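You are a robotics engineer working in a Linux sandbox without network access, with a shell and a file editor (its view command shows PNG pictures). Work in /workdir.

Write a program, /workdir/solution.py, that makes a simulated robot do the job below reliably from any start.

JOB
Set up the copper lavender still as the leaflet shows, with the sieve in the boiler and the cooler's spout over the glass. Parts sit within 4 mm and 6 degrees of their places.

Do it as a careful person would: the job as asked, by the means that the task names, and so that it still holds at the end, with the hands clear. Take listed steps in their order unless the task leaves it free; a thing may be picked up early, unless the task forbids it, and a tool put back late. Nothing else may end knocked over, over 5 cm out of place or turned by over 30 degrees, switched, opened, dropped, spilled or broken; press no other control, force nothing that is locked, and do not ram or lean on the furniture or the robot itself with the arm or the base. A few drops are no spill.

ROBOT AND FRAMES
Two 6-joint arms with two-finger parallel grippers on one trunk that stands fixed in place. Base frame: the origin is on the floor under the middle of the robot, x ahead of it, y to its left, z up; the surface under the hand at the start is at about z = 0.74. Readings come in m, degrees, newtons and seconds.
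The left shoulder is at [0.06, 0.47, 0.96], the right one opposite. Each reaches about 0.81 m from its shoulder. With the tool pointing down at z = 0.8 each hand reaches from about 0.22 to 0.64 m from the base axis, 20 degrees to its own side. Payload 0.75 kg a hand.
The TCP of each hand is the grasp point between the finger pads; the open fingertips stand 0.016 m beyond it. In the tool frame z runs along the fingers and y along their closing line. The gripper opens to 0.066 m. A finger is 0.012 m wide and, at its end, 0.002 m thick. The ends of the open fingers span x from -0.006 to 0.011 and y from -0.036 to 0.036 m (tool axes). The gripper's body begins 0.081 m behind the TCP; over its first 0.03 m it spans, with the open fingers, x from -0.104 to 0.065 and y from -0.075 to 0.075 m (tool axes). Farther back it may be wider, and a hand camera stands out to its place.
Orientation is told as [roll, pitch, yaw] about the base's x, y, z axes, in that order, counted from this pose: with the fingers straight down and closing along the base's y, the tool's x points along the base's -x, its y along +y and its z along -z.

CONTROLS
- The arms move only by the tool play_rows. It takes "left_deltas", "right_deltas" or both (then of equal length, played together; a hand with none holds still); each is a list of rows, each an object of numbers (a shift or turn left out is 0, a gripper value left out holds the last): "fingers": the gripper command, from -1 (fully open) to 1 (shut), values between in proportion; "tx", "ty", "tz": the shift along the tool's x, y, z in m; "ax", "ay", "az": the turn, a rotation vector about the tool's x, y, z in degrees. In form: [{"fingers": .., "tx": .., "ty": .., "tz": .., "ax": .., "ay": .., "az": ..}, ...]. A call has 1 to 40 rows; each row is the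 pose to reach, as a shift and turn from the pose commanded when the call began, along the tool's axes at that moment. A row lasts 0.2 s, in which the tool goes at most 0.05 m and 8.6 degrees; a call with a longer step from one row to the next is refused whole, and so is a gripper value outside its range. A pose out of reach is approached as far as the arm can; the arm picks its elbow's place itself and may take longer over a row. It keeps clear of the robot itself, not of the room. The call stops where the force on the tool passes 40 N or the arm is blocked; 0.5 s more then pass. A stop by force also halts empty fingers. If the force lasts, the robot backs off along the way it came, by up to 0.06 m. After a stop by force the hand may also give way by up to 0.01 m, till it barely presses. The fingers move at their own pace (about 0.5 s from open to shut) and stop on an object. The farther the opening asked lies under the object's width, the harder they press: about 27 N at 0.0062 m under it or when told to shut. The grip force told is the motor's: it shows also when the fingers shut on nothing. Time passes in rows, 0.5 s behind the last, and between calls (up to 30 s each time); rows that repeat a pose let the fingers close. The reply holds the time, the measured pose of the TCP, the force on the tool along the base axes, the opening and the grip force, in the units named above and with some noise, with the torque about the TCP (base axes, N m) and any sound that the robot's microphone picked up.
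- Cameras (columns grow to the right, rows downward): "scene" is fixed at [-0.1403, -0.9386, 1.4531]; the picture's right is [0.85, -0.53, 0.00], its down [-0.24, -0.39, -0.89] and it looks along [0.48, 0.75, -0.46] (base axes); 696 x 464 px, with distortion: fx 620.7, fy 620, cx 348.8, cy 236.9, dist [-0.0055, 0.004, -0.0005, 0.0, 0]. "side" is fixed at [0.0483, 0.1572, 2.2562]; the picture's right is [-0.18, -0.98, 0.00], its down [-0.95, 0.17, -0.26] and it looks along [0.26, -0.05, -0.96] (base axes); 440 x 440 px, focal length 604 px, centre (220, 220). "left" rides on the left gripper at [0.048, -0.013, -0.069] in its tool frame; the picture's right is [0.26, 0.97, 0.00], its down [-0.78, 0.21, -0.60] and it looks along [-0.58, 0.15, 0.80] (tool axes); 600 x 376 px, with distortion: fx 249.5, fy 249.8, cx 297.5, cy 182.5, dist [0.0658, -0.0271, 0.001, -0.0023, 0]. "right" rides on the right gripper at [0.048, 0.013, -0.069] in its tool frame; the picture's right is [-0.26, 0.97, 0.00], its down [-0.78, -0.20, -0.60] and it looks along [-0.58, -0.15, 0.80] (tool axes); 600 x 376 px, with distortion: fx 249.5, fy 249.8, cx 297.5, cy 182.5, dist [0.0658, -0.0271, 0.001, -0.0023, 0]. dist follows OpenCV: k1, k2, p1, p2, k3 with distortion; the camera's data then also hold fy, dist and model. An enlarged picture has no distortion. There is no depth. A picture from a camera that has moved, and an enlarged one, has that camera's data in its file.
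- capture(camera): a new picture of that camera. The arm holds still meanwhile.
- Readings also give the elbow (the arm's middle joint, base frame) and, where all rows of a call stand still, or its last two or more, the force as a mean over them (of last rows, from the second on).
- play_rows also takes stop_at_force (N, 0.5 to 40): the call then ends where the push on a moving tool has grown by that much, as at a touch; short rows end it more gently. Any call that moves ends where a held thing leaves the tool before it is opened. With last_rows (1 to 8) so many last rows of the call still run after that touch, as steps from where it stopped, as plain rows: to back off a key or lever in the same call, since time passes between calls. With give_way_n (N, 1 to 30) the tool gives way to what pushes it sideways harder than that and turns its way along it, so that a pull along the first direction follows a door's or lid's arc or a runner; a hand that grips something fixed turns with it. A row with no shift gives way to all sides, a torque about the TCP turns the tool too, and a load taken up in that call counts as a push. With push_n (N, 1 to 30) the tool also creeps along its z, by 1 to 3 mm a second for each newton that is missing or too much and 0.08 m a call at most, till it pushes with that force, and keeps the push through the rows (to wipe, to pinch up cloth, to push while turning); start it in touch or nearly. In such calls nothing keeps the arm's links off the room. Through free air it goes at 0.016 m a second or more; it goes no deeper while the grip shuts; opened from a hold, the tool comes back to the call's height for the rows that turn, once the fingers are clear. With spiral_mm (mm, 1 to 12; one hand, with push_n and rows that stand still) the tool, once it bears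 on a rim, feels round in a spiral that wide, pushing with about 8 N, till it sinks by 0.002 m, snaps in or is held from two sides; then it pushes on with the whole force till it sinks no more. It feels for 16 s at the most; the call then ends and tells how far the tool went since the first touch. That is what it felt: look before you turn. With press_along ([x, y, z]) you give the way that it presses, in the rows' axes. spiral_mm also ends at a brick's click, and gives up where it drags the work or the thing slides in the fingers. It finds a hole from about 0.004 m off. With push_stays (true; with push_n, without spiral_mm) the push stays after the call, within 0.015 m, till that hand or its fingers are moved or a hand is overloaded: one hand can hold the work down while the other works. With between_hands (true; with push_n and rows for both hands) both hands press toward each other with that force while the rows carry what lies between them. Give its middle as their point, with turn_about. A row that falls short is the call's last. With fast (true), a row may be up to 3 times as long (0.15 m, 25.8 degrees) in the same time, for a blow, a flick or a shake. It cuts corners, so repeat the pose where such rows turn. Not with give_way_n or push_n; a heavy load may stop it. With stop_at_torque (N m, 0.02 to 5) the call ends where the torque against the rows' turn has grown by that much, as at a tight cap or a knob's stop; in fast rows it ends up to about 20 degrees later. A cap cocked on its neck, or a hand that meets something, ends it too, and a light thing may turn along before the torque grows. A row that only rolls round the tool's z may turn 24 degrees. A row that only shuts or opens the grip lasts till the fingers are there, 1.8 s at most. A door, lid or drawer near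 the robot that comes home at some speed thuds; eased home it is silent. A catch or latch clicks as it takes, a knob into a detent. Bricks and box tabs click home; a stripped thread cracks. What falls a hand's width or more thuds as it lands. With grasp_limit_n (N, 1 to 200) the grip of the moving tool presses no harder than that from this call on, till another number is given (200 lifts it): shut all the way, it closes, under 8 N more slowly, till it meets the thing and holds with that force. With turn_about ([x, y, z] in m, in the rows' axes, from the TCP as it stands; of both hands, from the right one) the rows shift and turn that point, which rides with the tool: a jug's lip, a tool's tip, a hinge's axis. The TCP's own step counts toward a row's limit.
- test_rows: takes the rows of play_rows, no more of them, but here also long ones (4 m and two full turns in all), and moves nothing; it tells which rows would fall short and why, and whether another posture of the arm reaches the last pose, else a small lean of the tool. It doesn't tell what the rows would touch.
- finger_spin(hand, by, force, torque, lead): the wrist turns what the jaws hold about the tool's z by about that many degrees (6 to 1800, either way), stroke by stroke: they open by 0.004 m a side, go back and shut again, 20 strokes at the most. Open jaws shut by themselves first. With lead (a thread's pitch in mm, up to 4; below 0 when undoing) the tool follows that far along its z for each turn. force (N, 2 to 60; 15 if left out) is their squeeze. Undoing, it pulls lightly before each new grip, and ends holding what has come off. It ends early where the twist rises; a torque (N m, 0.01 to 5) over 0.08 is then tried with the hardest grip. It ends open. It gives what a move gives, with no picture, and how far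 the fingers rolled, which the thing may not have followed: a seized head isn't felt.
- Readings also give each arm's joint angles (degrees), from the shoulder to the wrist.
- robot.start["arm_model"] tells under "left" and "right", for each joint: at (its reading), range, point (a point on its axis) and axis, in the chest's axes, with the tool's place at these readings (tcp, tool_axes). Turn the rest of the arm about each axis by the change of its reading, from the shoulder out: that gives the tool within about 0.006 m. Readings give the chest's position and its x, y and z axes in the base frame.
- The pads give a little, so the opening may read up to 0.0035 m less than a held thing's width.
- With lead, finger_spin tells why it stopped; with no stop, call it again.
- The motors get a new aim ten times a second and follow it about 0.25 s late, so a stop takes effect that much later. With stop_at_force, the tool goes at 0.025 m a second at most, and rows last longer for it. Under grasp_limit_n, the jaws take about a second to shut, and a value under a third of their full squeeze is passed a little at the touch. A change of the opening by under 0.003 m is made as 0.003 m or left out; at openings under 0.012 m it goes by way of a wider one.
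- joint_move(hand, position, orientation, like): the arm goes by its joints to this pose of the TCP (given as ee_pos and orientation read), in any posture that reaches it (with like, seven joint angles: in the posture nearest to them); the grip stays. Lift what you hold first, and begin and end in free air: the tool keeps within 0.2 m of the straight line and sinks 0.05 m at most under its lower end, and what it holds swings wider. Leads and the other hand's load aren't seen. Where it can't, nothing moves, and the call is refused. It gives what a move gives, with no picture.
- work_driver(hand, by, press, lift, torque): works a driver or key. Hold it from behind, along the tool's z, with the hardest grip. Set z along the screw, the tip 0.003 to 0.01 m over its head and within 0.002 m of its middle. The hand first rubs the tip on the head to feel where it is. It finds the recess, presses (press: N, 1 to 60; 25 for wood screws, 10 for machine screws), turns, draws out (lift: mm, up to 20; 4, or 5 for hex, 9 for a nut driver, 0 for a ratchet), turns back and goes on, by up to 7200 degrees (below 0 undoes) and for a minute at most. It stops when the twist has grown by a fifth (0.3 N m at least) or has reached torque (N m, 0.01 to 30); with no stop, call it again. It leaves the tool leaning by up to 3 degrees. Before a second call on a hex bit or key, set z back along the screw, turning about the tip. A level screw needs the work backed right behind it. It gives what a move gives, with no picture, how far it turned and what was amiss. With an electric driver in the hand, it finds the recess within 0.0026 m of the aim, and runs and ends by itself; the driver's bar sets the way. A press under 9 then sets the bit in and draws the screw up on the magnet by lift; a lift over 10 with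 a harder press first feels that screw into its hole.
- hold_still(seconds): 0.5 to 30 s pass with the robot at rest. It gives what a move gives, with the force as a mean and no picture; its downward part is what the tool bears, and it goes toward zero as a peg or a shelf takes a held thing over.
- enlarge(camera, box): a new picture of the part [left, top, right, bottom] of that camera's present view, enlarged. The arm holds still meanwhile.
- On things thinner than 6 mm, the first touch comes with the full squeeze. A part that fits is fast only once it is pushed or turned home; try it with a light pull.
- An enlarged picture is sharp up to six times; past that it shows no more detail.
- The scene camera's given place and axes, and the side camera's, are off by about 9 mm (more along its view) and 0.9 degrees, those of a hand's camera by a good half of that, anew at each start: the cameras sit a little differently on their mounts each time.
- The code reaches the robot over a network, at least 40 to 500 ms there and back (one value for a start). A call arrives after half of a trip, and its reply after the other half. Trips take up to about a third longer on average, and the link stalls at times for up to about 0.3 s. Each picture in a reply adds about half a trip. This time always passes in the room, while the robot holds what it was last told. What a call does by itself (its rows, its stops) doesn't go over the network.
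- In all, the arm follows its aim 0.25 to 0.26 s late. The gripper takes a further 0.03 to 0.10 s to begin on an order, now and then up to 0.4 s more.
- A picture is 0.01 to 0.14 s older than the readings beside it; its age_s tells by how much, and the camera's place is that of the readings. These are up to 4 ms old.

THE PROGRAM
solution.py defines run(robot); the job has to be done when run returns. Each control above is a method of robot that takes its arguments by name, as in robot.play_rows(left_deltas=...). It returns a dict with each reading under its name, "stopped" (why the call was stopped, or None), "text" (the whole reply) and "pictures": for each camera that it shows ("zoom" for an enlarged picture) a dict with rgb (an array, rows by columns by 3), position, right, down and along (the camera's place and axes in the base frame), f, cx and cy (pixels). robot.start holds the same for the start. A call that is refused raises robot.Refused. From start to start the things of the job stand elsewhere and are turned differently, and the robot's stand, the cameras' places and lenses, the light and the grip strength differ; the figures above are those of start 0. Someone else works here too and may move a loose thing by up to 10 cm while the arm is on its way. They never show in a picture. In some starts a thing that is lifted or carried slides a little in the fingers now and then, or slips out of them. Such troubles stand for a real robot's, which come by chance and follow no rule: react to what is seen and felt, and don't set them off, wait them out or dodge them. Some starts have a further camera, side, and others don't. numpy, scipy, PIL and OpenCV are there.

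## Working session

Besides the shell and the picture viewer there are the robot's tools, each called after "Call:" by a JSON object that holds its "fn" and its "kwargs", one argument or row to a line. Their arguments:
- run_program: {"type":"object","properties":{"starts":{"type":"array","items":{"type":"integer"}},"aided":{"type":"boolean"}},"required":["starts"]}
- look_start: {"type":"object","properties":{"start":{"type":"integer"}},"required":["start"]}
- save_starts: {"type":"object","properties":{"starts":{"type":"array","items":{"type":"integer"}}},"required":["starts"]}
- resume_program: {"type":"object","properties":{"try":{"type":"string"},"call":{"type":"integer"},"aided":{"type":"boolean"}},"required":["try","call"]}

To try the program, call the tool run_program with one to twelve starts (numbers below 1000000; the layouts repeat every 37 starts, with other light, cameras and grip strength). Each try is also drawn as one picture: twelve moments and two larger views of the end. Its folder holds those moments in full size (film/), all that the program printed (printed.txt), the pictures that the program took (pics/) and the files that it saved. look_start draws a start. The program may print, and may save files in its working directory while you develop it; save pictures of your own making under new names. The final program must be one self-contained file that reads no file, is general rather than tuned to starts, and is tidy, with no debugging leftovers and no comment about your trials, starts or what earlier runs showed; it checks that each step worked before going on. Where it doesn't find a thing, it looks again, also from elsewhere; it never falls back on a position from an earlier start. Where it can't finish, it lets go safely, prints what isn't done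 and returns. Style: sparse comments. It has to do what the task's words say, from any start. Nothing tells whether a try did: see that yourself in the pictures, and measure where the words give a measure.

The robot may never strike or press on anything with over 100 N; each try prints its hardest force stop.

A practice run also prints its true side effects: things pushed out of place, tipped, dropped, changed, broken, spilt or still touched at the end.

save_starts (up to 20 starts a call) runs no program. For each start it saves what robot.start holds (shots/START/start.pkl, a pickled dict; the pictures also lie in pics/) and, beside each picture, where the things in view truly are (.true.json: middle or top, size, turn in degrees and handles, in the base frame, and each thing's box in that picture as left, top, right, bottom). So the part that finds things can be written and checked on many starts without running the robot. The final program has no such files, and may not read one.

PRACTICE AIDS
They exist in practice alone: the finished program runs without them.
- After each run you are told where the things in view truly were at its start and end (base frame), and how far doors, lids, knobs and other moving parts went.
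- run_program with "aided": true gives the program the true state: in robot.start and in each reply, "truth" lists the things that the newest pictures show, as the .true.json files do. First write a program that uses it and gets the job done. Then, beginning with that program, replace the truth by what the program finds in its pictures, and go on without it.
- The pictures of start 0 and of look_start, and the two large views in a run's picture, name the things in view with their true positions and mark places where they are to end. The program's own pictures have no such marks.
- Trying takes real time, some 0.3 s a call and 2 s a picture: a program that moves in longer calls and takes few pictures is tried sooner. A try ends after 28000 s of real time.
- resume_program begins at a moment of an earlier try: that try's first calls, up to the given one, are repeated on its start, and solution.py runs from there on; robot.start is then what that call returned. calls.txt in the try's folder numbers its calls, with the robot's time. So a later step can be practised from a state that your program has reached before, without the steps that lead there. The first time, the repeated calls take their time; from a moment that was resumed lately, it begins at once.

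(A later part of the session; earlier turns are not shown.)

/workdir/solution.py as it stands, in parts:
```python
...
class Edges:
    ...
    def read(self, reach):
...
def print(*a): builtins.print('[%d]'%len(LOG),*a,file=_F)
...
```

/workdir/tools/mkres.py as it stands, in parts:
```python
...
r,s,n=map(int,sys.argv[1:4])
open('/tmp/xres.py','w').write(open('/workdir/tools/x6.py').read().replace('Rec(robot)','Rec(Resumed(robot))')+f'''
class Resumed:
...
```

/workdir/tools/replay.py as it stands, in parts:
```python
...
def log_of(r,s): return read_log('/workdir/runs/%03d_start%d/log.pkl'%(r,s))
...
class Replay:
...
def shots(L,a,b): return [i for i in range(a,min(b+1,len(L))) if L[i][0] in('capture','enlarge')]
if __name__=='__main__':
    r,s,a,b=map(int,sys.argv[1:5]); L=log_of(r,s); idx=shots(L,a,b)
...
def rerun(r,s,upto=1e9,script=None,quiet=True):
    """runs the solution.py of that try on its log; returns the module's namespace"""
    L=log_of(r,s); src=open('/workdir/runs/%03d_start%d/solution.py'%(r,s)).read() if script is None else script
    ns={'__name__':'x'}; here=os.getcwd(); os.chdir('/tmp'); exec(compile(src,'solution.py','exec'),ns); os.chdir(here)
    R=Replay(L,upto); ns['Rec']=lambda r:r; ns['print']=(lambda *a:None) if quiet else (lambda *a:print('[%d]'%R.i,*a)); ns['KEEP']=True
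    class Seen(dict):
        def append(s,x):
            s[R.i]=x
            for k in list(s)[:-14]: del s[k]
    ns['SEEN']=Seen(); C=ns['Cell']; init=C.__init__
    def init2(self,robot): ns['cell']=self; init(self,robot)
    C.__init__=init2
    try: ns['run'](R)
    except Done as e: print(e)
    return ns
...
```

```bash
cd /workdir; cat src/e_cell.py src/f_locate.py
```

```text
# ---------------------------------------------------------------- the work cell

PARK = np.array([0.33, 0.5, 1.12])
WORK_AREA = np.array([0.57, -0.05, 0.78])
EASIER = np.array([0, 0, 4, 0, 0, 0]) * DEG
UNSEEN = Body("unseen", Shape(box((200, 900), (-900, 900), (0, 125), drawn=False)), pose(EZ * TABLE_Z))
TRUNK = Body("trunk", Shape(box((-200, 185), (-650, 650), (0, 150), drawn=False),
                            *[box((-20, 145), (y - 85, y + 85), (150, 260), drawn=False) for y in (-470, 470)]),
             pose(EZ * TABLE_Z))
LOST, SURE, CALIBRATED = 0.17, 0.33, 0.54


def gap(P, radii, things, floor=TABLE_Z, far=0.03):
    """How far each set of balls stays from the floor and the things."""
    out = np.minimum((P[..., 2] - radii).min(-1) - floor, far)
    flat, r = P.reshape(-1, 3), np.broadcast_to(radii, P.shape[:2]).ravel()
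    for body in things:
        corners = carry(body.world(), np.c_[tuple(grid(*zip(body.shape.low, body.shape.high)))])
        near = np.nonzero(flat[:, 2] - r < corners[:, 2].max() + far)[0]
        for k in (1, 0):
            near = near[(flat[near, k] + r[near] > corners[:, k].min() - far)
                        & (flat[near, k] - r[near] < corners[:, k].max() + far)]
        if len(near):
            d = body.shape.distance(carry(inverse(body.world()), flat[near]), far + r[near].max()) - r[near]
            np.minimum.at(out, near // P.shape[1], d)
    return out


def arm_gap(arm, Q, opening, things, load=None):
    """How far the forearm, the hand and its load (points in tool axes) stay from things at the joints Q,
    and from the trunk, which the robot guards by its plain readings."""
    if len(Q) > 300:
        return np.concatenate([arm_gap(arm, q, opening, things, load) for q in np.array_split(Q, 2)])
    balls = hand_balls(opening)
    if load is not None:
        balls = np.r_[balls, np.c_[load, np.zeros(len(load))]]
    elbow, wrist, read, _ = links(Q)
    forearm = arm.shoulder + elbow[:, None] + (wrist - elbow)[:, None] * np.linspace(0, 0.85, 5)[:, None]
    P = np.concatenate([carry(arm.place(Q), balls[:, :3]), forearm], 1)
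    return np.minimum(gap(P, np.r_[balls[:, 3], [0.04] * 5], things),
                      gap(carry(shifted(read, arm.shoulder), balls[:, :3]), balls[:, 3], [TRUNK], floor=0))


SEEN, KEEP = [], False  #dbg
class Cell:
    """The arms and what is known of the things before them."""

    def __init__(self, robot):
        self.arms = [Arm(robot, "right"), Arm(robot, "left")]
        self.rng = np.random.default_rng(0)
        self.board = self.stand = self.sought = None
        self.parts, self.looked = {}, []
        self.busy, self.witness, self.watched = self.arms[0], None, None

    def other(self, arm):
        return self.arms[arm is self.arms[0]]

    def in_the_way(self, arm):
        """The limbs of the other arm, while both are out."""
        return self.other(arm).limbs() if self.witness else []

    def things(self, but=()):
        known = [self.board, self.stand, *self.parts.values()]
        return [b for b in known if b is not None and b not in but]

    def obstacles(self, but=()):
        """The things, the leaflet's easels, and the room that parts not yet found may take up."""
        easels = [Body("easels", EASELS, self.board.T)] if self.board else []
        unknown = [self.sought or UNSEEN] if len(self.parts) < len(KIT) else []
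        return self.things(but) + easels + unknown

    # -- moving through free air

    def route(self, arm, goal, margin):
        """Joint rows to the tool pose `goal`, rising on the way no more than needed; None if there is no way."""
        things = self.obstacles([arm.held]) + self.in_the_way(arm)
        load = None if arm.held is None else carry(arm.held.T, arm.held.shape.skin(0.01))
        ends, vias = [(arm.tool.T, arm.q), (goal, arm.joints(goal))], []
        last = ends[1][1]
        if not np.isfinite(strain(last + EASIER)) or arm_gap(arm, last[None], arm.opening, things, load) < 0:
            return None
        for T, q in ends:
            inward = unit((arm.shoulder - T[:3, 3]) * [1, 1, 0])
            rise, back = grid([0.025, 0.05, 0.08, 0.12, 0.17, 0.23], [0, 0.5, 1.2])
            steps = np.outer(rise, EZ) + np.outer(rise * back, inward)
            steps = np.r_[steps, -np.outer([0.03, 0.06, 0.1], T[:3, 2])]
            Q = arm.joints(shifted(T, steps))
            easy = np.isfinite(strain(Q + EASIER)) & (np.abs(Q - q).max(1) < 1.2)
            start = arm_gap(arm, q[None], arm.opening, things, load)[0]
            way = q + (Q - q)[:, None] * np.linspace(0.2, 1, 5)[:, None]
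            clear = arm_gap(arm, way.reshape(-1, 6), arm.opening, things, load).reshape(-1, 5)
            ok = easy & (clear.min(1) > min(margin, start) - 0.002) & (clear[:, -1] > margin)
            vias.append([(0, q)] * int(start > 0.6 * margin) + list(zip(norm(steps)[ok], Q[ok])))
        pairs = sorted(((la + lb, a, b) for la, a in vias[0] for lb, b in vias[1]), key=lambda p: p[0])
        for _, a, b in pairs[:40] + pairs[40::6]:
            n = int(np.abs(b - a).max() / (3 * DEG)) + 2
            clear = arm_gap(arm, a + np.outer(np.linspace(0, 1, n), b - a), arm.opening, things, load)
            if clear.min() > min(margin, clear[0], clear[-1]) - 0.002:
                return self.timed(arm, [arm.q, a, b, last])
        return None

    @staticmethod
    def timed(arm, corners):
        rows = []
        for a, b in zip(corners, corners[1:]):
            way = norm(np.diff(links(a + np.outer(np.linspace(0, 1, 6), b - a))[2][:, :3, 3], axis=0)).sum()
            seconds = max(way / (0.14 if arm.held else 0.2), np.abs(b - a).max() / (28 * DEG))
            if seconds > 0:
                rows.append(a + np.outer(eased(int(seconds / 0.2) + 2), b - a))
        return np.concatenate(rows)

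    def drive(self, arm, goal):
        for margin in (0.025, 0.012):
            Q = self.route(arm, goal, margin)
            if Q is not None:
                return arm.follow(Q)
        raise Trouble(f"the {arm.name} arm finds no free way")

    def travel(self, arm, goal):
        self.engage(arm)
        self.drive(arm, goal)

    @staticmethod
    def parking(arm):
        return pose(PARK * [1, arm.side, 1], hand_turn(0, 10 * DEG))

    def engage(self, arm):
        """Only one arm is out at a time, except that the other may watch what it holds."""
        if self.witness and not arm.held:
            self.drive(self.witness, self.parking(self.witness))
            self.witness = None
        if self.busy is not arm:
            self.drive(self.busy, self.parking(self.busy))
        self.busy = arm

    # -- looking

    def vantages(self, arm, marks, distance, used=(), slant=28):
        """Tool poses that show the marks above the fingers, and their costs; new directions are cheaper."""
        target = marks.mean(0)
        to = target - arm.shoulder
        veer, tilt, spin = grid(np.arange(-90, 91, 22.5) * DEG, (slant + np.arange(-53, 28, 10)) * DEG,
                                np.array([-90, -45, 0, 45, 90]) * DEG)
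        R = hand_turn(math.atan2(to[1], to[0]) + veer, tilt, spin - veer)
        sight = R @ arm.mount.T[:3, :3] @ unit([0, -0.42, 1])
        T = pose(target - distance * sight - R @ arm.mount.T[:3, 3], R)
        Q = arm.joints(T)
        cost = 2 * strain(Q) + 0.25 * norm(Q - arm.q) + 3 * (angle(sight, -EZ) - slant * DEG) ** 2 + 5 * norm(to)
        live, limbs = np.isfinite(cost), self.in_the_way(arm)
        cost[live] += np.where(arm_gap(arm, Q[live], arm.opening, self.obstacles() + limbs) > 0.025, 0, np.inf)
        for earlier in used:
            cost += 3 * np.exp(-(angle(sight, earlier) / (25 * DEG)) ** 2)
        for mark in marks:
            cost += np.any([b.shape.blocks(carry(inverse(b.world()), target - distance * sight),
                                           carry(inverse(b.world()), mark))
                            for b in self.things([self.busy.held]) + limbs], 0)
        order = np.argsort(cost)[:min(30, np.isfinite(cost).sum())]
        return T[order], cost[order]

    def face(self, target, distance, used=(), arms=None):
        """Brings a hand's camera to look at the target. Returns that arm."""
        self.engage(self.busy)
        marks = target + np.array([(0, 0, 10), (20, 0, 0), (-10, 17, 0), (-10, -17, 0)]) * MM
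        options = [(c + 0.6 * (arm is not self.busy), arm, T) for arm in arms or self.arms
                   for T, c in zip(*self.vantages(arm, marks, distance, used))]
        for _, arm, T in sorted(options, key=lambda o: o[0]):
            Q = self.route(arm, T, 0.025)
            if Q is not None:
                self.engage(arm)
                arm.follow(Q)
                return arm
        raise Trouble("no camera can be brought to look there")

    def call_witness(self, marks):
        """Brings the idle arm to watch the marks from the side, if it can get there."""
        if self.witness and norm(marks.mean(0) - self.watched) < 0.08:
            return
        arm = self.other(self.busy)
        before, self.witness, self.watched = self.witness, arm, marks.mean(0)
        for T in self.vantages(arm, marks, 0.34, [self.busy.tool.T[:3, 2]], slant=55)[0]:
            Q = self.route(arm, T, 0.025)
            if Q is not None:
                return arm.follow(Q)
        self.witness = before

    def observe(self, arm, subjects=(), close_up=None):
        """Takes pictures, one enlarged about the point and radius of close_up, and fits the arm and all parts
        in sight to them. The subjects are sought more widely. Returns the pictures and the fitted edges."""
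        lookers, views = [arm, self.witness] if self.witness else [arm], []
        loose, things = [b for b in subjects if b is not arm.held], self.things()
        for looker in lookers:
            wide = looker.picture()
            for view in [wide] + (looker.close_up(wide, *close_up) if close_up else []):
                view.screens += self.in_the_way(looker)
                views.append(view)
        wides = [view for view in views if view.wide]
        in_sight = [b for b in self.parts.values() if any(view.faces(b) for view in wides)]
        free = [looker.tool for looker in lookers] + in_sight
        priors = [f.T for f in free]
        for looker, view in zip(lookers, wides):
            fit([view], self.things([arm.held]), [looker.tool] + loose, things, rounds=2, keep=False)
        if arm.held:
            fit(views, [arm.held], [arm.held], things, rounds=2, keep=False)
        guesses = [f.T for f in free]
        for f, T in zip(free, priors):
            f.T = T
        edges = fit(views, things, free, wide=False, rounds=2, guess=guesses)
        tool = arm.tool  #dbg
        print("witness", (difference(free[1].T, priors[1]) / UNITS).round(1), *["| %s %.2f/%d" % (b.name[:8], *agreement([e for e in edges if e.view.frame.parent is free[1]], b)) for b in things]) if self.witness else None  #dbg
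        print(arm.name, "observe", (difference(tool.T, priors[0]) / UNITS).round(1), "sd", (np.sqrt(np.diag(tool.cov)) / UNITS).round(1), *["| %s %.2f/%d" % (b.name[:8], *agreement(edges, b)) + (" %s" % (difference(b.T, priors[free.index(b)], b.pivot) / UNITS).round(1) if b in subjects else "") for b in things if agreement(edges, b)[1] > 10])  #dbg
        SEEN.append((views, edges) if KEEP else None)  #dbg
        for looker in lookers:
            looker.learn(looker.tool)
        for part in in_sight:
            part.cov = part.cov + part.play
            support, count = agreement(edges, part)
            if count > 30:
                part.misses = part.misses + 1 if support < LOST else 0
        return views, edges

    def find_stand(self, arm):
        """Finds the stand in the arm's picture. The first finding fixes where the board is taken to be."""
        used = []
        for attempt in range(5):
            target = WORK_AREA if self.stand is None else self.stand.centre()
            self.face(target, 0.45, used, [arm])
            if arm.mount_support < CALIBRATED:
                arm.calibrate()
            view = arm.picture()
            used.append(unit(target - view.eye()))
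            if arm.mount_support < CALIBRATED and attempt < 2:
                continue
            x, y, yaw = grid(np.arange(-0.15, 0.15, 0.01), np.arange(-0.3, 0.3, 0.01), np.arange(-16, 17, 8) * DEG)
            guesses = pose(np.c_[x + target[0], y + target[1], 0 * x + TABLE_Z + 0.012], about(2, yaw))
            T, score = hunt([EdgeMap(view, 0.45)], STAND, guesses, [0.01, 0.006, 0.003], self.rng,
                            weights=np.array([1, 1, 1.5, 0.6, 0.6, 1]), most=120)
            print(arm.name, "stand", T[0, :3, 3].round(3), score[:3].round(2))  #dbg
            first = self.stand is None
            if first:
                level = pose(np.r_[T[0, :2, 3], TABLE_Z + 0.012], about(2, math.atan2(T[0, 1, 0], T[0, 0, 0])))
                self.stand = Body("stand", STAND, level)
                self.board = Body("board", BOARD, level @ inverse(STAND_ON_BOARD))
            views = [view] + arm.close_up(view, carry(T[0], STAND.centre), 0.12)
            tool = arm.tool
            tool.T, tool.cov = self.stand.T @ inverse(T[0]) @ tool.T, spread(12, 2.5)
            support = agreement(fit(views, self.things(), [tool]), self.stand)[0]
            print("support", support)  #dbg
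            if support > 0.3:
                return arm.learn(tool)
            arm.renew()
            if first:
                self.stand = self.board = None
        raise Trouble("the stand was not found")

    def start(self):
        for arm in self.arms:
            arm.jump(self.parking(arm))
        for arm in self.arms:
            self.find_stand(arm)
# ---------------------------------------------------------------- locating the loose parts

AREA = [(0.05, -0.12), (0.05, -0.36), (-0.16, -0.36), (-0.16, -0.12),
        (0.05, 0.12), (0.05, 0.36), (-0.16, 0.36), (-0.16, 0.12)]


def ground(cell, P):
    """The height of the table, the board or the stand's plate under the points."""
    z = TABLE_Z
    for body, half, rise in ((cell.board, (0.16, 0.34), 0.012), (cell.stand, (0.075, 0.13), 0.016)):
        z = z + rise * (np.abs(carry(inverse(body.T), P)[..., :2]) < half).all(-1)
    return z


def over_stand(cell, P):
    return ground(cell, P) > TABLE_Z + 0.02


def attitudes(kind, upright):
    """The ways that a loose part may be turned."""
    turns = about(2, np.arange(1 if len(kind.shape.solids) < 3 else 12) * 30 * DEG)
    return turns if upright else np.concatenate([swing(EZ, axis) @ turns for axis in sphere(70)])


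def resting(cell, shape, spots, turns):
    """Poses of the shape over each spot, turned in each way, down on the ground."""
    rise = -((shape.corners - shape.centre) @ turns[:, 2].T).min(0)
    centre = np.c_[spots[:, :2], ground(cell, spots)][:, None] + np.outer(rise, EZ)
    return pose(centre - turns @ shape.centre, turns).reshape(-1, 4, 4)


def hovering(cell, part):
    P = carry(part.world(), part.shape.corners)
    return (P[:, 2] - ground(cell, P)).min()


def propped(cell, part):
    """Whether the part's weight bears between the points where it touches the table or other things."""
    P = carry(part.T, part.shape.skin(0.004))
    clear = gap(P[:, None], 0, cell.things([part]))
    feet = P[clear < np.clip(clear.min(), 0, 0.006) + 0.004] - carry(part.T, part.kind.balance)
    return len(feet) > 0 and (feet @ about(2, AROUND)[:, 0].T).max(0).min() > -0.006


def busy_spots(maps, spots, most):
    """The spots that show the most edges in all pictures."""
    total = seen = 0
    for m in maps:
        y, x = m.pixels(m.view.project(spots))
        blur = 0.012 * m.scale
        density = (cv2.GaussianBlur(m.image(m.bold), (0, 0), blur)
                   / (cv2.GaussianBlur(m.open.astype(np.float32), (0, 0), blur) + 0.1))
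        total, seen = total + np.log1p(density[y, x] * m.scale / 10) * m.open[y, x], seen + m.open[y, x]
    return spots[np.argsort(-total / (seen + 0.3))[:most]]


def evidence(edges, body=None):
    """The edge support of a body, lessened where little of it was in sight."""
    support, count = agreement(edges, body)
    return support * count / (count + 25)


def find_spin(views, part, things):
    """Turns the cooler or the coil about its axis till its pipe fits best. Returns how well that is."""
    T, scores, spins = part.T, [], np.arange(0, 360, 8 if not part.kind.round else 30) * DEG
    for spin in spins:
        part.T = T @ pose(R=about(2, spin))
        edges = [Edges(v, part, [b for b in things if b is not part] + [part], 5) for v in views if v.faces(part)]
        support = np.concatenate([e.support(1.6)[e.solid == 1] for e in edges] + [np.zeros(12)])
        scores.append(support.mean())
    part.T = T @ pose(R=about(2, spins[np.argmax(scores)]))
    return max(scores)


def flipped(part):
    return nudged(part.T, np.r_[0, 0, 0, math.pi * part.T[:3, 0]], part.pivot)


def find_mouth(views, glass, things):
    """Turns the glass end for end if its floor and inner rim fit better so. Returns by how much they do."""
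    poses = glass.T, flipped(glass)
    scores = [sum(agreement([Edges(v, Body("inside", GLASS_INSIDE, T), things, 4)])[0] for v in views if v.faces(glass))
              for T in poses]
    glass.T = poses[np.argmax(scores)]
    return np.ptp(scores)


def steady(cell, part):
    """Sets a part that stands nearly upright on the table or the board exactly on its ground."""
    axis, level = part.T[:3, 2], ground(cell, part.T[:3, 3])
    stands = angle(axis, EZ) < 6 * DEG and abs(part.T[2, 3] - level) < 0.005
    if stands and part.kind is not NECK and not over_stand(cell, part.T[:3, 3]):
        part.T = nudged(part.T, np.r_[0, 0, 0, turn_of(swing(axis, EZ))], part.pivot)
        part.T[2, 3] = level
        part.doubt(2, 0.3, 0.4)
    else:
        part.doubt(2, 3)


def tried(cell, name, T, views):
    """The evidence for a part as fitted from the pose T, less if it could not stay so, and that part."""
    part, things = Part(name, T), cell.things()
    edges = fit(views, [part], [part], things, keep=False)
    if evidence(edges) > 0.2 and (part.kind is GLASS or len(part.shape.solids) == 2):
        part.plain = (find_mouth if part.kind is GLASS else find_spin)(views, part, things) > 0.22
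        edges = fit(views, [part], [part], things, wide=False, keep=False)
    print("unpropped", name, "%.2f" % evidence(edges), part.centre().round(3), part.T[:3, 2].round(1)) if evidence(edges) > SURE and not propped(cell, part) else None  #dbg
    return evidence(edges) - 0.13 * (not propped(cell, part)), part


def overlap(cell, a, b):
    """Whether two parts would take up the same room. On the stand they do nest."""
    apart = norm(a.centre() - b.centre())
    if apart > a.shape.radius + b.shape.radius or over_stand(cell, b.centre()):
        return False
    inside = b.shape.distance(carry(inverse(b.world()) @ a.world(), a.shape.skin(0.006))) < -MM
    return inside.mean() > 0.02 or apart < 0.02


def locate(cell, names, views, spots, hints=()):
    """Looks for the named parts near the spots, and enters those that the pictures leave no doubt about.
    Hints are poses near which the first of them may be too, on the ground or not."""
    found = [tried(cell, names[0], T, views) for T in hints]
    for upright in (True, False):
        wanted = [n for n in names if n not in cell.parts]
        if not wanted:
            return
        maps = [EdgeMap(v, (v.eye()[2] - TABLE_Z - 0.03) / 0.85, cell.things(), cell.parts.values()) for v in views]
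        likely = busy_spots(maps, spots, 200 * len(wanted) + 300)
        for name in wanted:
            kind = KIT[name]
            T = resting(cell, kind.shape, likely, attitudes(kind, upright))
            T, score = hunt(maps, kind.shape, T, [0.006, 0.004, 0.002], cell.rng, len(kind.shape.solids) < 3, most=100)
            fits = [tried(cell, name, T[k], views) for k in np.nonzero(score[:4] >= min(score[0], 0.7 * score[0]))[0]]
            fits.append(tried(cell, name, flipped(max(fits, key=lambda f: f[0])[1]), views))
            found += [(worth - 20 * max(abs(hovering(cell, part)) - 0.004, 0), part) for worth, part in fits]
        if len(hints) and not upright:
            shape = KIT[names[0]].shape
            T = jittered(np.array(hints), 3000, np.r_[[0.01] * 3, [25 * DEG] * 3], shape.centre, cell.rng)
            T = hunt(maps, shape, T, [0.006, 0.004, 0.002], cell.rng, len(shape.solids) < 3)[0]
            found += [tried(cell, names[0], M, views) for M in T[:3]]
        CANDIDATES.append(list(found))  #dbg
        for worth, part in sorted(found, key=lambda f: -f[0]):
            if (worth > SURE + 0.11 * upright and part.name not in cell.parts
                    and not any(overlap(cell, part, b) for b in cell.parts.values())):
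                steady(cell, part)
                cell.parts[part.name] = part
                part.worth = worth  #dbg
                print("found", part.name, "%.2f" % worth, part.centre().round(3), "tilt %.0f" % (angle(part.T[:3, 2], EZ) / DEG), part.T[:3, 2].round(1), "" if part.plain else "unsure")  #dbg
CANDIDATES = []  #dbg


def spots_near(cell, centre, reach):
    x, y = grid(np.arange(-0.36, 0.165, 0.007), np.arange(-0.58, 0.58, 0.007))
    spots = carry(cell.board.T, np.c_[x, y, 0 * x + 0.028])
    return spots[norm((spots - centre)[:, :2]) < reach]


def scan(cell, target, distance, radius, subjects=()):
    """Looks at the target from a side that it was not lately seen from."""
    used = [sight for point, sight in cell.looked if norm(point - target) < 0.08][-3:]
    arm = cell.face(target, distance, used)
    views, edges = cell.observe(arm, subjects, (target, radius))
    cell.looked.append((target, unit(target - views[0].eye())))
    return views, edges


def survey(cell, rounds=4):
    """Looks over the whole work area till every part is found."""
    views = []
    for distance, nearer, wider in ((0.42, 0, 1), (0.42, 0, 1), (0.38, 0.1, 1.25), (0.34, 0, 1))[:rounds]:
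        for x, y in AREA:
            views += scan(cell, carry(cell.board.T, [x - nearer, y * wider, 0.03]), distance, 0.15)[0][1:]
        if "swan neck" not in cell.parts:
            worth, neck = tried(cell, "swan neck", cell.board.T @ NECK_ON_POSTS, views)
            if worth > SURE:
                neck.doubt(2, 1.5)
                cell.parts[neck.name] = neck
        views = views[-16:]
        locate(cell, list(KIT), views, spots_near(cell, WORK_AREA, 1.0))
        if len(cell.parts) == len(KIT):
            return
    raise Trouble("not found: " + ", ".join(n for n in KIT if n not in cell.parts))


def second_opinion(cell, name):
    """Searches the whole area for a loose part, in case something else was taken for it."""
    last = cell.parts.get(name)
    if last and not cell.busy.held and not over_stand(cell, last.centre()):
        del cell.parts[name]
        try:
            survey(cell, 1)
        finally:
            cell.parts.setdefault(name, last)


def seek(cell, last, target, distance, radius, reach, hints=()):
    """Looks for a part within `reach` of the target, from two sides or more. Returns it if it is there."""
    views, part, cell.sought = [], None, last
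    try:
        for looks in (2, 1, 1):
            views += [scan(cell, target, distance, radius)[0][-1] for _ in range(looks)]
            locate(cell, [last.name], views, spots_near(cell, target, reach), hints)
            part = cell.parts.pop(last.name, None)
            if part is None or part.plain:
                break
    finally:
        cell.sought = None
    return part


def inspect(cell, name):
    """Makes sure of a part's pose by close looks, and seeks it farther and farther off if it has gone."""
    for _ in range(3):
        if name not in cell.parts:
            survey(cell)
        last = cell.parts.pop(name)
        part = seek(cell, last, last.centre(), 0.27, last.shape.radius + 0.028, 0.025, [last.T])
        if part:
            cell.parts[name] = part
            return part
        part = seek(cell, last, np.r_[last.centre()[:2], TABLE_Z + 0.03], 0.4, 0.17, 0.16)
        if part:
            cell.parts[name] = part
    raise Trouble(f"the {name} can't be made out")
```

```bash
cd /workdir/tools; export OMP_NUM_THREADS=1 OPENBLAS_NUM_THREADS=1; cat > o6.py <<'E'
from replay import *
r,s=int(sys.argv[1]),int(sys.argv[2])
L=log_of(r,s); src=open('/workdir/runs/%03d_start%d/solution.py'%(r,s)).read()
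ns={'__name__':'x'}; os.chdir('/tmp'); exec(compile(src,'solution.py','exec'),ns); os.chdir('/workdir/tools')
R=Replay(L); ns['Rec']=lambda r:r; ns['print']=lambda *a:None
old=ns['plan']; done=set()
def plan2(c,part,*a):
    if R.i not in done:
        done.add(R.i)
        st=dict(board=c.board.T,stand=c.stand.T,parts={n:(p.T,p.seated) for n,p in c.parts.items()},arms=[(x.x,x.q,x.mount.T,x.opening,x.setbacks) for x in c.arms],busy=c.arms.index(c.busy),held=c.busy.held and c.busy.held.name,name=part.name,args=a)
        pickle.dump(st,open(f'states/{r}_{s}_{R.i}.pkl','wb')); print(R.i,part.name,flush=True)
    return old(c,part,*a)
ns['plan']=plan2
try: ns['run'](R)
except Done as e: print(e)
E
mkdir -p states; time python o6.py 25 418
```

```text
81 spirit burner
105 spirit burner
147 collecting glass
185 boiler
224 sieve
261 column
300 onion head
336 cooler
358 cooler
399 cooler
450 cooler
479 cooler
543 cooler
587 cooling coil
631 swan neck
651 swan neck
660 swan neck
real	6m9.432s
user	6m7.281s
sys	0m1.559s
```

```bash
cd /workdir; cat src/d_arm.py; sed -n 1,59p src/b_shapes.py
```

```text
# ---------------------------------------------------------------- arms
# Joint vectors leave out the reading's idle third joint and count the left arm's rolls like the right's.

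UPPER_ARM = np.array([0.0595, 0, 0.3])
FOREARM, WRIST_TO_TCP = 0.3, 0.1997
JOINT_LOW = np.array([-150, -95, 25, -160, 9, -170]) * DEG
JOINT_HIGH = np.array([150, 68.5, 165, 160, 121, 170]) * DEG
JOINT_WEIGHT = np.array([1, 1.5, 3, 1, 1, 1])
JOINT_EASE = np.array([20, 18, 25, 50, 15, 30]) * DEG
FINGERS_DOWN = np.diag([-1.0, 1.0, -1.0])
FRICTION = np.array([0.12, 0.85, 0.52, 0.22, 0.36, 0.25]) * DEG
SOFTNESS = np.array([0, 0.13, 0.11, 0.8, 0.45, 1.0]) * DEG


UNITS = np.r_[[MM] * 3, [DEG] * 3]  #dbg
class Trouble(Exception):
    """A step did not go as planned."""


class Change(Trouble):
    """A part has moved, through no fault of the plan."""


def links(q):
    """Elbow, wrist, tool pose and joint axes at the joints q, seen from the shoulder."""
    R, turns, axes = np.eye(3), [], []
    for k, axis in enumerate((2, 1, 1, 2, 1, 2)):
        R = R @ about(axis, q[..., k])
        turns.append(R)
        axes.append(R[..., axis])
    elbow = turns[1] @ UPPER_ARM
    wrist = elbow + turns[2][..., 2] * FOREARM
    return elbow, wrist, pose(wrist + R[..., 2] * WRIST_TO_TCP, R), np.stack(axes, -2)


def joints_for(T):
    """Joints for tool poses seen from the shoulder, with the elbow up and the wrist bent."""
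    w = T[..., :3, 3] - WRIST_TO_TCP * T[..., :3, 2]
    upper, lean = norm(UPPER_ARM), math.atan2(UPPER_ARM[0], UPPER_ARM[2])
    c = ((w * w).sum(-1) - upper ** 2 - FOREARM ** 2) / (2 * upper * FOREARM)
    bend = np.arccos(np.clip(c, -1, 1))
    q1 = np.arctan2(w[..., 1], w[..., 0])
    q2 = (np.arctan2(norm(w[..., :2]), w[..., 2]) - lean
          - np.arctan2(FOREARM * np.sin(bend), upper + FOREARM * np.cos(bend)))
    M = np.swapaxes(about(2, q1) @ about(1, q2 + lean + bend), -1, -2) @ T[..., :3, :3]
    return np.stack([q1, q2, lean + bend, np.arctan2(M[..., 1, 2], M[..., 0, 2]),
                     np.arccos(np.clip(M[..., 2, 2], -1, 1)), np.arctan2(M[..., 2, 1], -M[..., 2, 0])], -1)


def weight_on(q):
    """Roughly the torque that the arm's own weight puts on each joint."""
    elbow, wrist, T, axes = links(q)
    hand = 0.9 * (0.075 * T[..., :3, 2] - 0.012 * T[..., :3, 0])
    forearm = hand + 1.35 * (wrist - elbow)
    whole = forearm + 2.36 * elbow
    return (np.cross(np.stack([whole, whole, forearm, hand, hand, hand], -2), -9.8 * EZ) * axes).sum(-1)


def strain(Q):
    """0 for an easy posture, rising towards the joints' limits and infinite beyond them."""
    room = np.minimum(Q - JOINT_LOW, JOINT_HIGH - Q)
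    return np.where((room > 0).all(-1), np.maximum(0, 1 - room / JOINT_EASE) ** 2 @ JOINT_WEIGHT, np.inf)


def eased(n):
    s = np.arange(1, n + 1) / n
    return s if n < 3 else (1 - np.cos(math.pi * s)) / 2


def hand_turn(heading, tilt, spin=0.0):
    """Tool axes with the fingers leaning from straight down towards `heading`."""
    return about(2, heading) @ about(1, -np.asarray(tilt)) @ about(2, spin) @ FINGERS_DOWN


def between(A, B, shares):
    """Poses on the straight way from A to B."""
    d = difference(B, A) * np.asarray(shares)[:, None]
    return pose(A[:3, 3] + d[:, :3], turn(d[:, 3:]) @ A[:3, :3])


def offset(x):
    return pose(x[..., :3], turn(x[..., 3:6]))


class Arm:
    """One arm. Its readings are some degrees off, so a model of their errors is learnt from its camera:
    joint offsets, give under weight, the shoulder's place, the tool's, and a part that drifts as it moves."""

    DRIFT = np.r_[[0.7 * MM] * 3, [0.2 * DEG] * 3]
    ERRORS = np.r_[np.array([3.5, 1.5, 1.5, 3.5, 3.5, 3.5]) * DEG, np.array([0, 0.15, 0.25, 0.7, 0.7, 0.7]) * DEG,
                   np.array([40, 40, 7]) * MM, np.array([0.5, 0.5, 0.5]) * DEG,
                   np.array([2.5, 2.5, 2.5]) * MM, np.array([0.5, 0.5, 0.5]) * DEG, DRIFT]

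    def __init__(self, robot, name):
        self.robot, self.name, self.side = robot, name, 1 if name == "left" else -1
        start = robot.start
        self.shoulder = np.array(start["chest position"]) + start["arm_model"][name]["point"][1]
        self.x, self.P = np.zeros(len(self.ERRORS)), np.diag(self.ERRORS ** 2)
        self.push = {1: np.zeros(6), -1: np.zeros(6)}
        self.command = self.reading(start)
        self.q, self.held, self.held_width = joints_for(self.command), None, 0
        self.told_mount = inverse(shifted(self.command, self.shoulder)) @ camera_pose(start["pictures"][name])
        self.mount, self.mount_support = Frame(self.told_mount.copy()), 0.0
        self.aim_opening, self.adrift, self.setbacks = FULL_OPENING, False, []
        self.take(start)

    def reading(self, reply):
        R = Rotation.from_euler("xyz", reply[self.name + "_orientation"], degrees=True).as_matrix()
        return pose(reply[self.name + "_ee_pos"] - self.shoulder, R @ FINGERS_DOWN)

    def take(self, reply):
        self.opening = reply[self.name + "_gripper_width"]
        self.squeeze = reply[self.name + "_grasp_force"]  #dbg
        self.moved_to(joints_for(self.reading(reply)))

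    def moved_to(self, q):
        kept = math.exp(-0.02 - norm(q - self.q) / (25 * DEG))
        decay = np.r_[np.ones(24), [kept] * 6]
        self.x, self.P = self.x * decay, self.P * np.outer(decay, decay)
        self.P[24:, 24:] += np.diag(self.DRIFT ** 2 * (1 - kept ** 2))
        self.q = q
        self.renew()

    def renew(self):
        T = self.place(self.q)
        near = self.place(self.q, self.x + 1e-6 * np.eye(len(self.x)))
        self.slopes = np.c_[near[:, :3, 3] - T[:3, 3], turn_of(near[:, :3, :3] @ T[:3, :3].T)].T / 1e-6
        self.tool = Frame(T, cov=self.slopes @ self.P @ self.slopes.T)
        if self.held:
            self.held.parent = self.tool

    def learn(self, seen):
        """Takes in the tool's pose and spread as fitted to a picture."""
        before = self.x
        self.renew()
        for _ in range(3):
            gain = self.P @ self.slopes.T @ np.linalg.inv(self.tool.cov)
            self.x = before + gain @ (difference(seen.T, self.tool.T) + self.slopes @ (self.x - before))
            rest = np.eye(len(before)) - gain @ self.slopes
            self.renew()
        self.P = rest @ self.P @ rest.T + gain @ (seen.cov + spread(0.3, 0.08)) @ gain.T
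        self.renew()

    def place(self, q, x=None):
        """Where the tool truly is at the read joints q."""
        x = self.x if x is None else x
        T = links(q + x[..., :6] + x[..., 6:12] * weight_on(q))[2]
        return shifted(offset(x[..., 12:18]) @ T @ offset(x[..., 18:24] + x[..., 24:]), self.shoulder)

    def joints(self, T):
        """The joints to read with the tool truly at T."""
        x = self.x
        q = joints_for(inverse(offset(x[12:18])) @ shifted(T, -self.shoulder) @ inverse(offset(x[18:24] + x[24:])))
        stretched = q[..., 2] < 11.3 * DEG
        q = q - x[:6]
        q = q - x[6:12] * weight_on(q - x[6:12] * weight_on(q))
        q[..., 2] = np.where(stretched, 0, q[..., 2])
        return q

    def fingers(self, tool=None):
        return [Body("finger", FINGERS[s], pose(EY * s * self.opening / 2), tool or self.tool) for s in (-1, 1)]

    def limbs(self):
        elbow, wrist = links(self.q)[:2]
        bones = Shape(Pipe(np.array([0 * elbow, elbow, wrist]) / MM, 55, step=20))
        return self.fingers() + [Body("palm", PALM, np.eye(4), self.tool), Body("arm", bones, pose(self.shoulder))]

    def still_holds(self):
        return self.opening > max(self.held_width - 0.006, 0.35 * self.held_width)

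    def holding_pose(self):
        """The command that keeps the arm where it is."""
        return links(self.q - SOFTNESS * weight_on(self.q) + (self.push[1] + self.push[-1]) / 2)[2]

    def play(self, commands, openings=None):
        """Plays commanded poses, splitting steps that are too long for a row."""
        rows, last = [], self.command
        for k, T in enumerate(commands):
            d = difference(T, last)
            n = int(max(norm(d[:3]) / 0.048, norm(d[3:]) / (8.2 * DEG))) + 1
            self.aim_opening = self.aim_opening if openings is None else openings[k]
            rows += [(M, self.aim_opening) for M in between(last, T, np.arange(1, n + 1) / n)]
            last = T
        for k in range(0, len(rows), 40):
            deltas = []
            for T, opening in rows[k:k + 40]:
                D = inverse(self.command) @ T
                values = np.r_[D[:3, 3], turn_of(D) / DEG, np.clip(1 - 2 * opening / FULL_OPENING, -1, 1)]
                deltas.append(dict(zip(("tx", "ty", "tz", "ax", "ay", "az", "fingers"), values.tolist())))
            reply = self.robot.play_rows(**{self.name + "_deltas": deltas})
            self.command = T
            self.take(reply)
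            if reply["stopped"] or "out of reach" in reply["text"]:
                self.command, self.adrift = self.holding_pose(), True
                kind = Change if self.held and not self.still_holds() else Trouble
                raise kind(f"the {self.name} arm stopped: {reply['stopped'] or 'out of reach'}")

    def follow(self, Q, free=True):
        """Moves through the joint rows Q. Each joint's command leads it by its friction and then relaxes;
        in free air the lead is corrected by how far off the joint ends."""
        Q = np.r_[self.q[None], Q]
        steps = np.diff(Q, axis=0)
        ways = np.sign(steps) * (np.abs(steps).sum(0) > 0.02 * DEG)
        ways = np.r_[ways[:1], ways, ways[-1:], ways[-1:], np.zeros((1, 6))]
        Q = np.r_[Q, Q[-1:], Q[-1:], Q[-1:]]
        lead = ways * FRICTION + (1 + ways) / 2 * self.push[1] + (1 - ways) / 2 * self.push[-1]
        self.play(links(Q - SOFTNESS * weight_on(Q) + lead)[2])
        if free:
            miss = np.clip(Q[-1] - self.q, -0.5 * DEG, 0.5 * DEG)
            for way in (1, -1):
                self.push[way] = np.clip(self.push[way] + 0.6 * miss * (ways[-2] == way), -1.5 * DEG, 1.5 * DEG)

    def go(self, T, speed=0.1, free=True):
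        """Moves the tool straight to T."""
        d = difference(T, self.tool.T)
        n = int(max(norm(d[:3]), norm(d[3:]) * 0.2) / speed / 0.2) + 1
        Q = self.joints(between(self.tool.T, T, eased(n)))
        if (Q[:, 2] < 16 * DEG).any() or np.abs(np.diff(np.r_[self.q[None], Q], axis=0)).max() > 1:
            raise Trouble(f"the {self.name} arm can't go straight there")
        self.follow(Q, free)

    def creep(self, T, pivot=np.zeros(3), within=0.0008):
        """Goes to T, and corrects by the joint readings till the tool's point `pivot` is nearly there."""
        for _ in range(4):
            miss = difference(T, self.tool.T, pivot)
            if norm(miss[:2]) < within and abs(miss[2]) < 2 * within and norm(miss[3:]) < 0.8 * DEG:
                return
            self.go(T, 0.06)
            within *= 1.15

    def reached(self, T, pivot):
        if norm(difference(T, self.tool.T, pivot)[:3]) > 0.007:
            raise Trouble(f"the {self.name} arm falls short")

    @contextlib.contextmanager
    def trying(self, T):
        """Notes the posture at T as one to avoid, if the step within goes wrong."""
        try:
            yield
        except Trouble as trouble:
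            if not isinstance(trouble, Change):
                self.setbacks.append(self.joints(T))
            raise

    def set_opening(self, opening, step=0.008):
        n = int(abs(opening - self.opening) / step) + 1
        self.play([self.command] * (n + 1), np.r_[np.linspace(self.opening, opening, n + 1)[1:], opening])

    def jump(self, T):
        """Goes to T by the robot's own joint move, which also tells what is commanded."""
        q = np.insert(joints_for(shifted(T, -self.shoulder)), 2, 0) / DEG
        q = q * (np.array([-1, 1, 1, 1, -1, 1, -1]) if self.side > 0 else 1)
        angles = Rotation.from_matrix(T[:3, :3] @ FINGERS_DOWN).as_euler("xyz", degrees=True)
        self.take(self.robot.joint_move(hand=self.name, position=T[:3, 3].tolist(), orientation=angles.tolist(),
                                        like=q.tolist()))
        self.command, self.adrift = shifted(T, -self.shoulder), False

    def picture(self, box=None):
        if box is None:
            pic = self.robot.capture(camera=self.name)["pictures"][self.name]
        else:
            pic = self.robot.enlarge(camera=self.name, box=box)["pictures"]["zoom"]
        view = View(pic, Frame(self.mount.T, self.tool))
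        view.screens, view.wide = self.fingers(), box is None
        return view

    def close_up(self, wide, point, radius):
        """An enlarged picture of the surroundings of a point, if the wide picture shows it."""
        uv = wide.project(point)
        if not wide.inside(uv, -20):
            return []
        half = np.clip(radius * wide.f[0] / norm(point - wide.eye()), 32, 130) * wide.size / wide.size[1]
        uv = np.clip(uv, half, wide.size - half)
        return [self.picture([int(v) for v in np.r_[uv - half, uv + half]])]

    def calibrate(self):
        """Finds how the camera sits on the hand, from the fingers in its pictures."""
        shots, trials = [], [(self.mount_support, self.mount.T)]
        for opening in (0.033, 0.05, FULL_OPENING):
            self.set_opening(opening, 0.017)
            view = self.picture()
            view.frame, view.screens = self.mount, []
            shots.append((view, self.fingers(Frame(np.eye(4)))))
        for shift in np.c_[tuple(grid(*[[-0.01, 0, 0.01]] * 3))]:
            self.mount.T, self.mount.cov = self.told_mount @ pose(shift), spread(5, 0.5)
            for view, fingers in shots:
                self.mount.cov = self.mount.cov + spread(0.5, 0.1)
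                fit([view], fingers, [self.mount])
            edges = [Edges(view, finger, fingers, 4) for view, fingers in shots for finger in fingers]
            trials.append((agreement(edges)[0], self.mount.T))
        self.mount_support, self.mount.T = max(trials, key=lambda trial: trial[0])
        print(self.name, "mount", (difference(self.mount.T, self.told_mount) / UNITS).round(2), self.mount_support)  #dbg
# ---------------------------------------------------------------- the kit (mm)

TABLE_Z = 0.74
TRIPOD, PEDESTAL, GLASS_RING = (18, 65), (18, -70), (-40, -70)


def placed(x, y, z, yaw=0):
    return pose(np.array([x, y, z]) * MM, turn(EZ * yaw * DEG))


def arc(x, z, r, start, end):
    return [(x + r * math.cos(a), 0, z + r * math.sin(a)) for a in np.linspace(start, end, 7) * DEG]


def post(r, top, at):
    return Turned([(0, 12), (r, 12), (r, top), (0, top)], (*at, 0))


def leg(a):
    x, y = math.cos(a * DEG), math.sin(a * DEG)
    return Pipe([(TRIPOD[0] + r * x, TRIPOD[1] + r * y, z) for r, z in ((42.2, 62), (49.7, 17))], 2.75)


def plug(x, z):
    return Turned([(0, 0), (4.5, 0), (6, 1.5), (6, 12), (9, 12), (9, 16), (0, 16)], (x, 0, z))


def hoop(r, z):
    a = np.linspace(0, 2 * math.pi, 60)
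    return Pipe(np.c_[r * np.cos(a), r * np.sin(a), 0 * a + z], 0.01)


def helix():
    t = np.linspace(0, 5.9, 150)
    return Pipe(np.c_[19 * np.cos(2 * math.pi * t), 19 * np.sin(2 * math.pi * t), 7.4 + 8.7 * t], 2.35, step=2)


BOARD = Shape(box((-159.8, 159.8), (-339.8, 339.8), (0.2, 11.8), step=5),
              post(12.8, 26, (-20, -290)), post(12.8, 64, (115, -290)), post(11.8, 28, (-110, -285)))
STAND = Shape(
    box((-74.6, 74.6), (-129.6, 129.6), (0.4, 15.6)), leg(0), leg(110), leg(-110),
    Turned([(21.8, 16), (25.8, 16, 0), (25.8, 20), (23.2, 20), (21.8, 18.5, 0)], (*TRIPOD, 0)),
    Turned([(18.8, 16), (22.8, 16, 0), (22.8, 20), (20.3, 20), (18.8, 18.5, 0)], (*GLASS_RING, 0)),
    Turned([(33.7, 62.3), (43.8, 62.3), (43.8, 68.1), (35.7, 68.1), (33.7, 66.1)], (*TRIPOD, 0)),
    Turned([(0, 16), (15.9, 16), (6.8, 24), (6.8, 76), (30.8, 76), (30.8, 87.2), (28.7, 87.2), (26.7, 85.2),
            (26.7, 80), (0, 80)], (*PEDESTAL, 0)))
STAND_ON_BOARD = placed(10, 0, 12)
NECK_ON_POSTS = placed(-20, -290, 14)
EASELS = Shape(Hull([(x, y, z) for x, z in ((176, 0), (215, 285), (450, 285), (450, 0)) for y in (-520, 620)],
                    drawn=False))


class Kind:
    """A part: it sits at `seat` on the thing named `on`, `depth` deep, is clear of all when raised by `clear`,
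    and balances about `balance`. Each grip is (radius, middle, axis, how far along the fingers it lies, cost)."""

    def __init__(self, solids, on, seat, depth, balance, grips, is_round=True, clear=0):
        self.shape, self.on, self.seat = Shape(*solids), on, seat
        self.depth, self.clear = depth * MM, max(depth, clear) * MM
```

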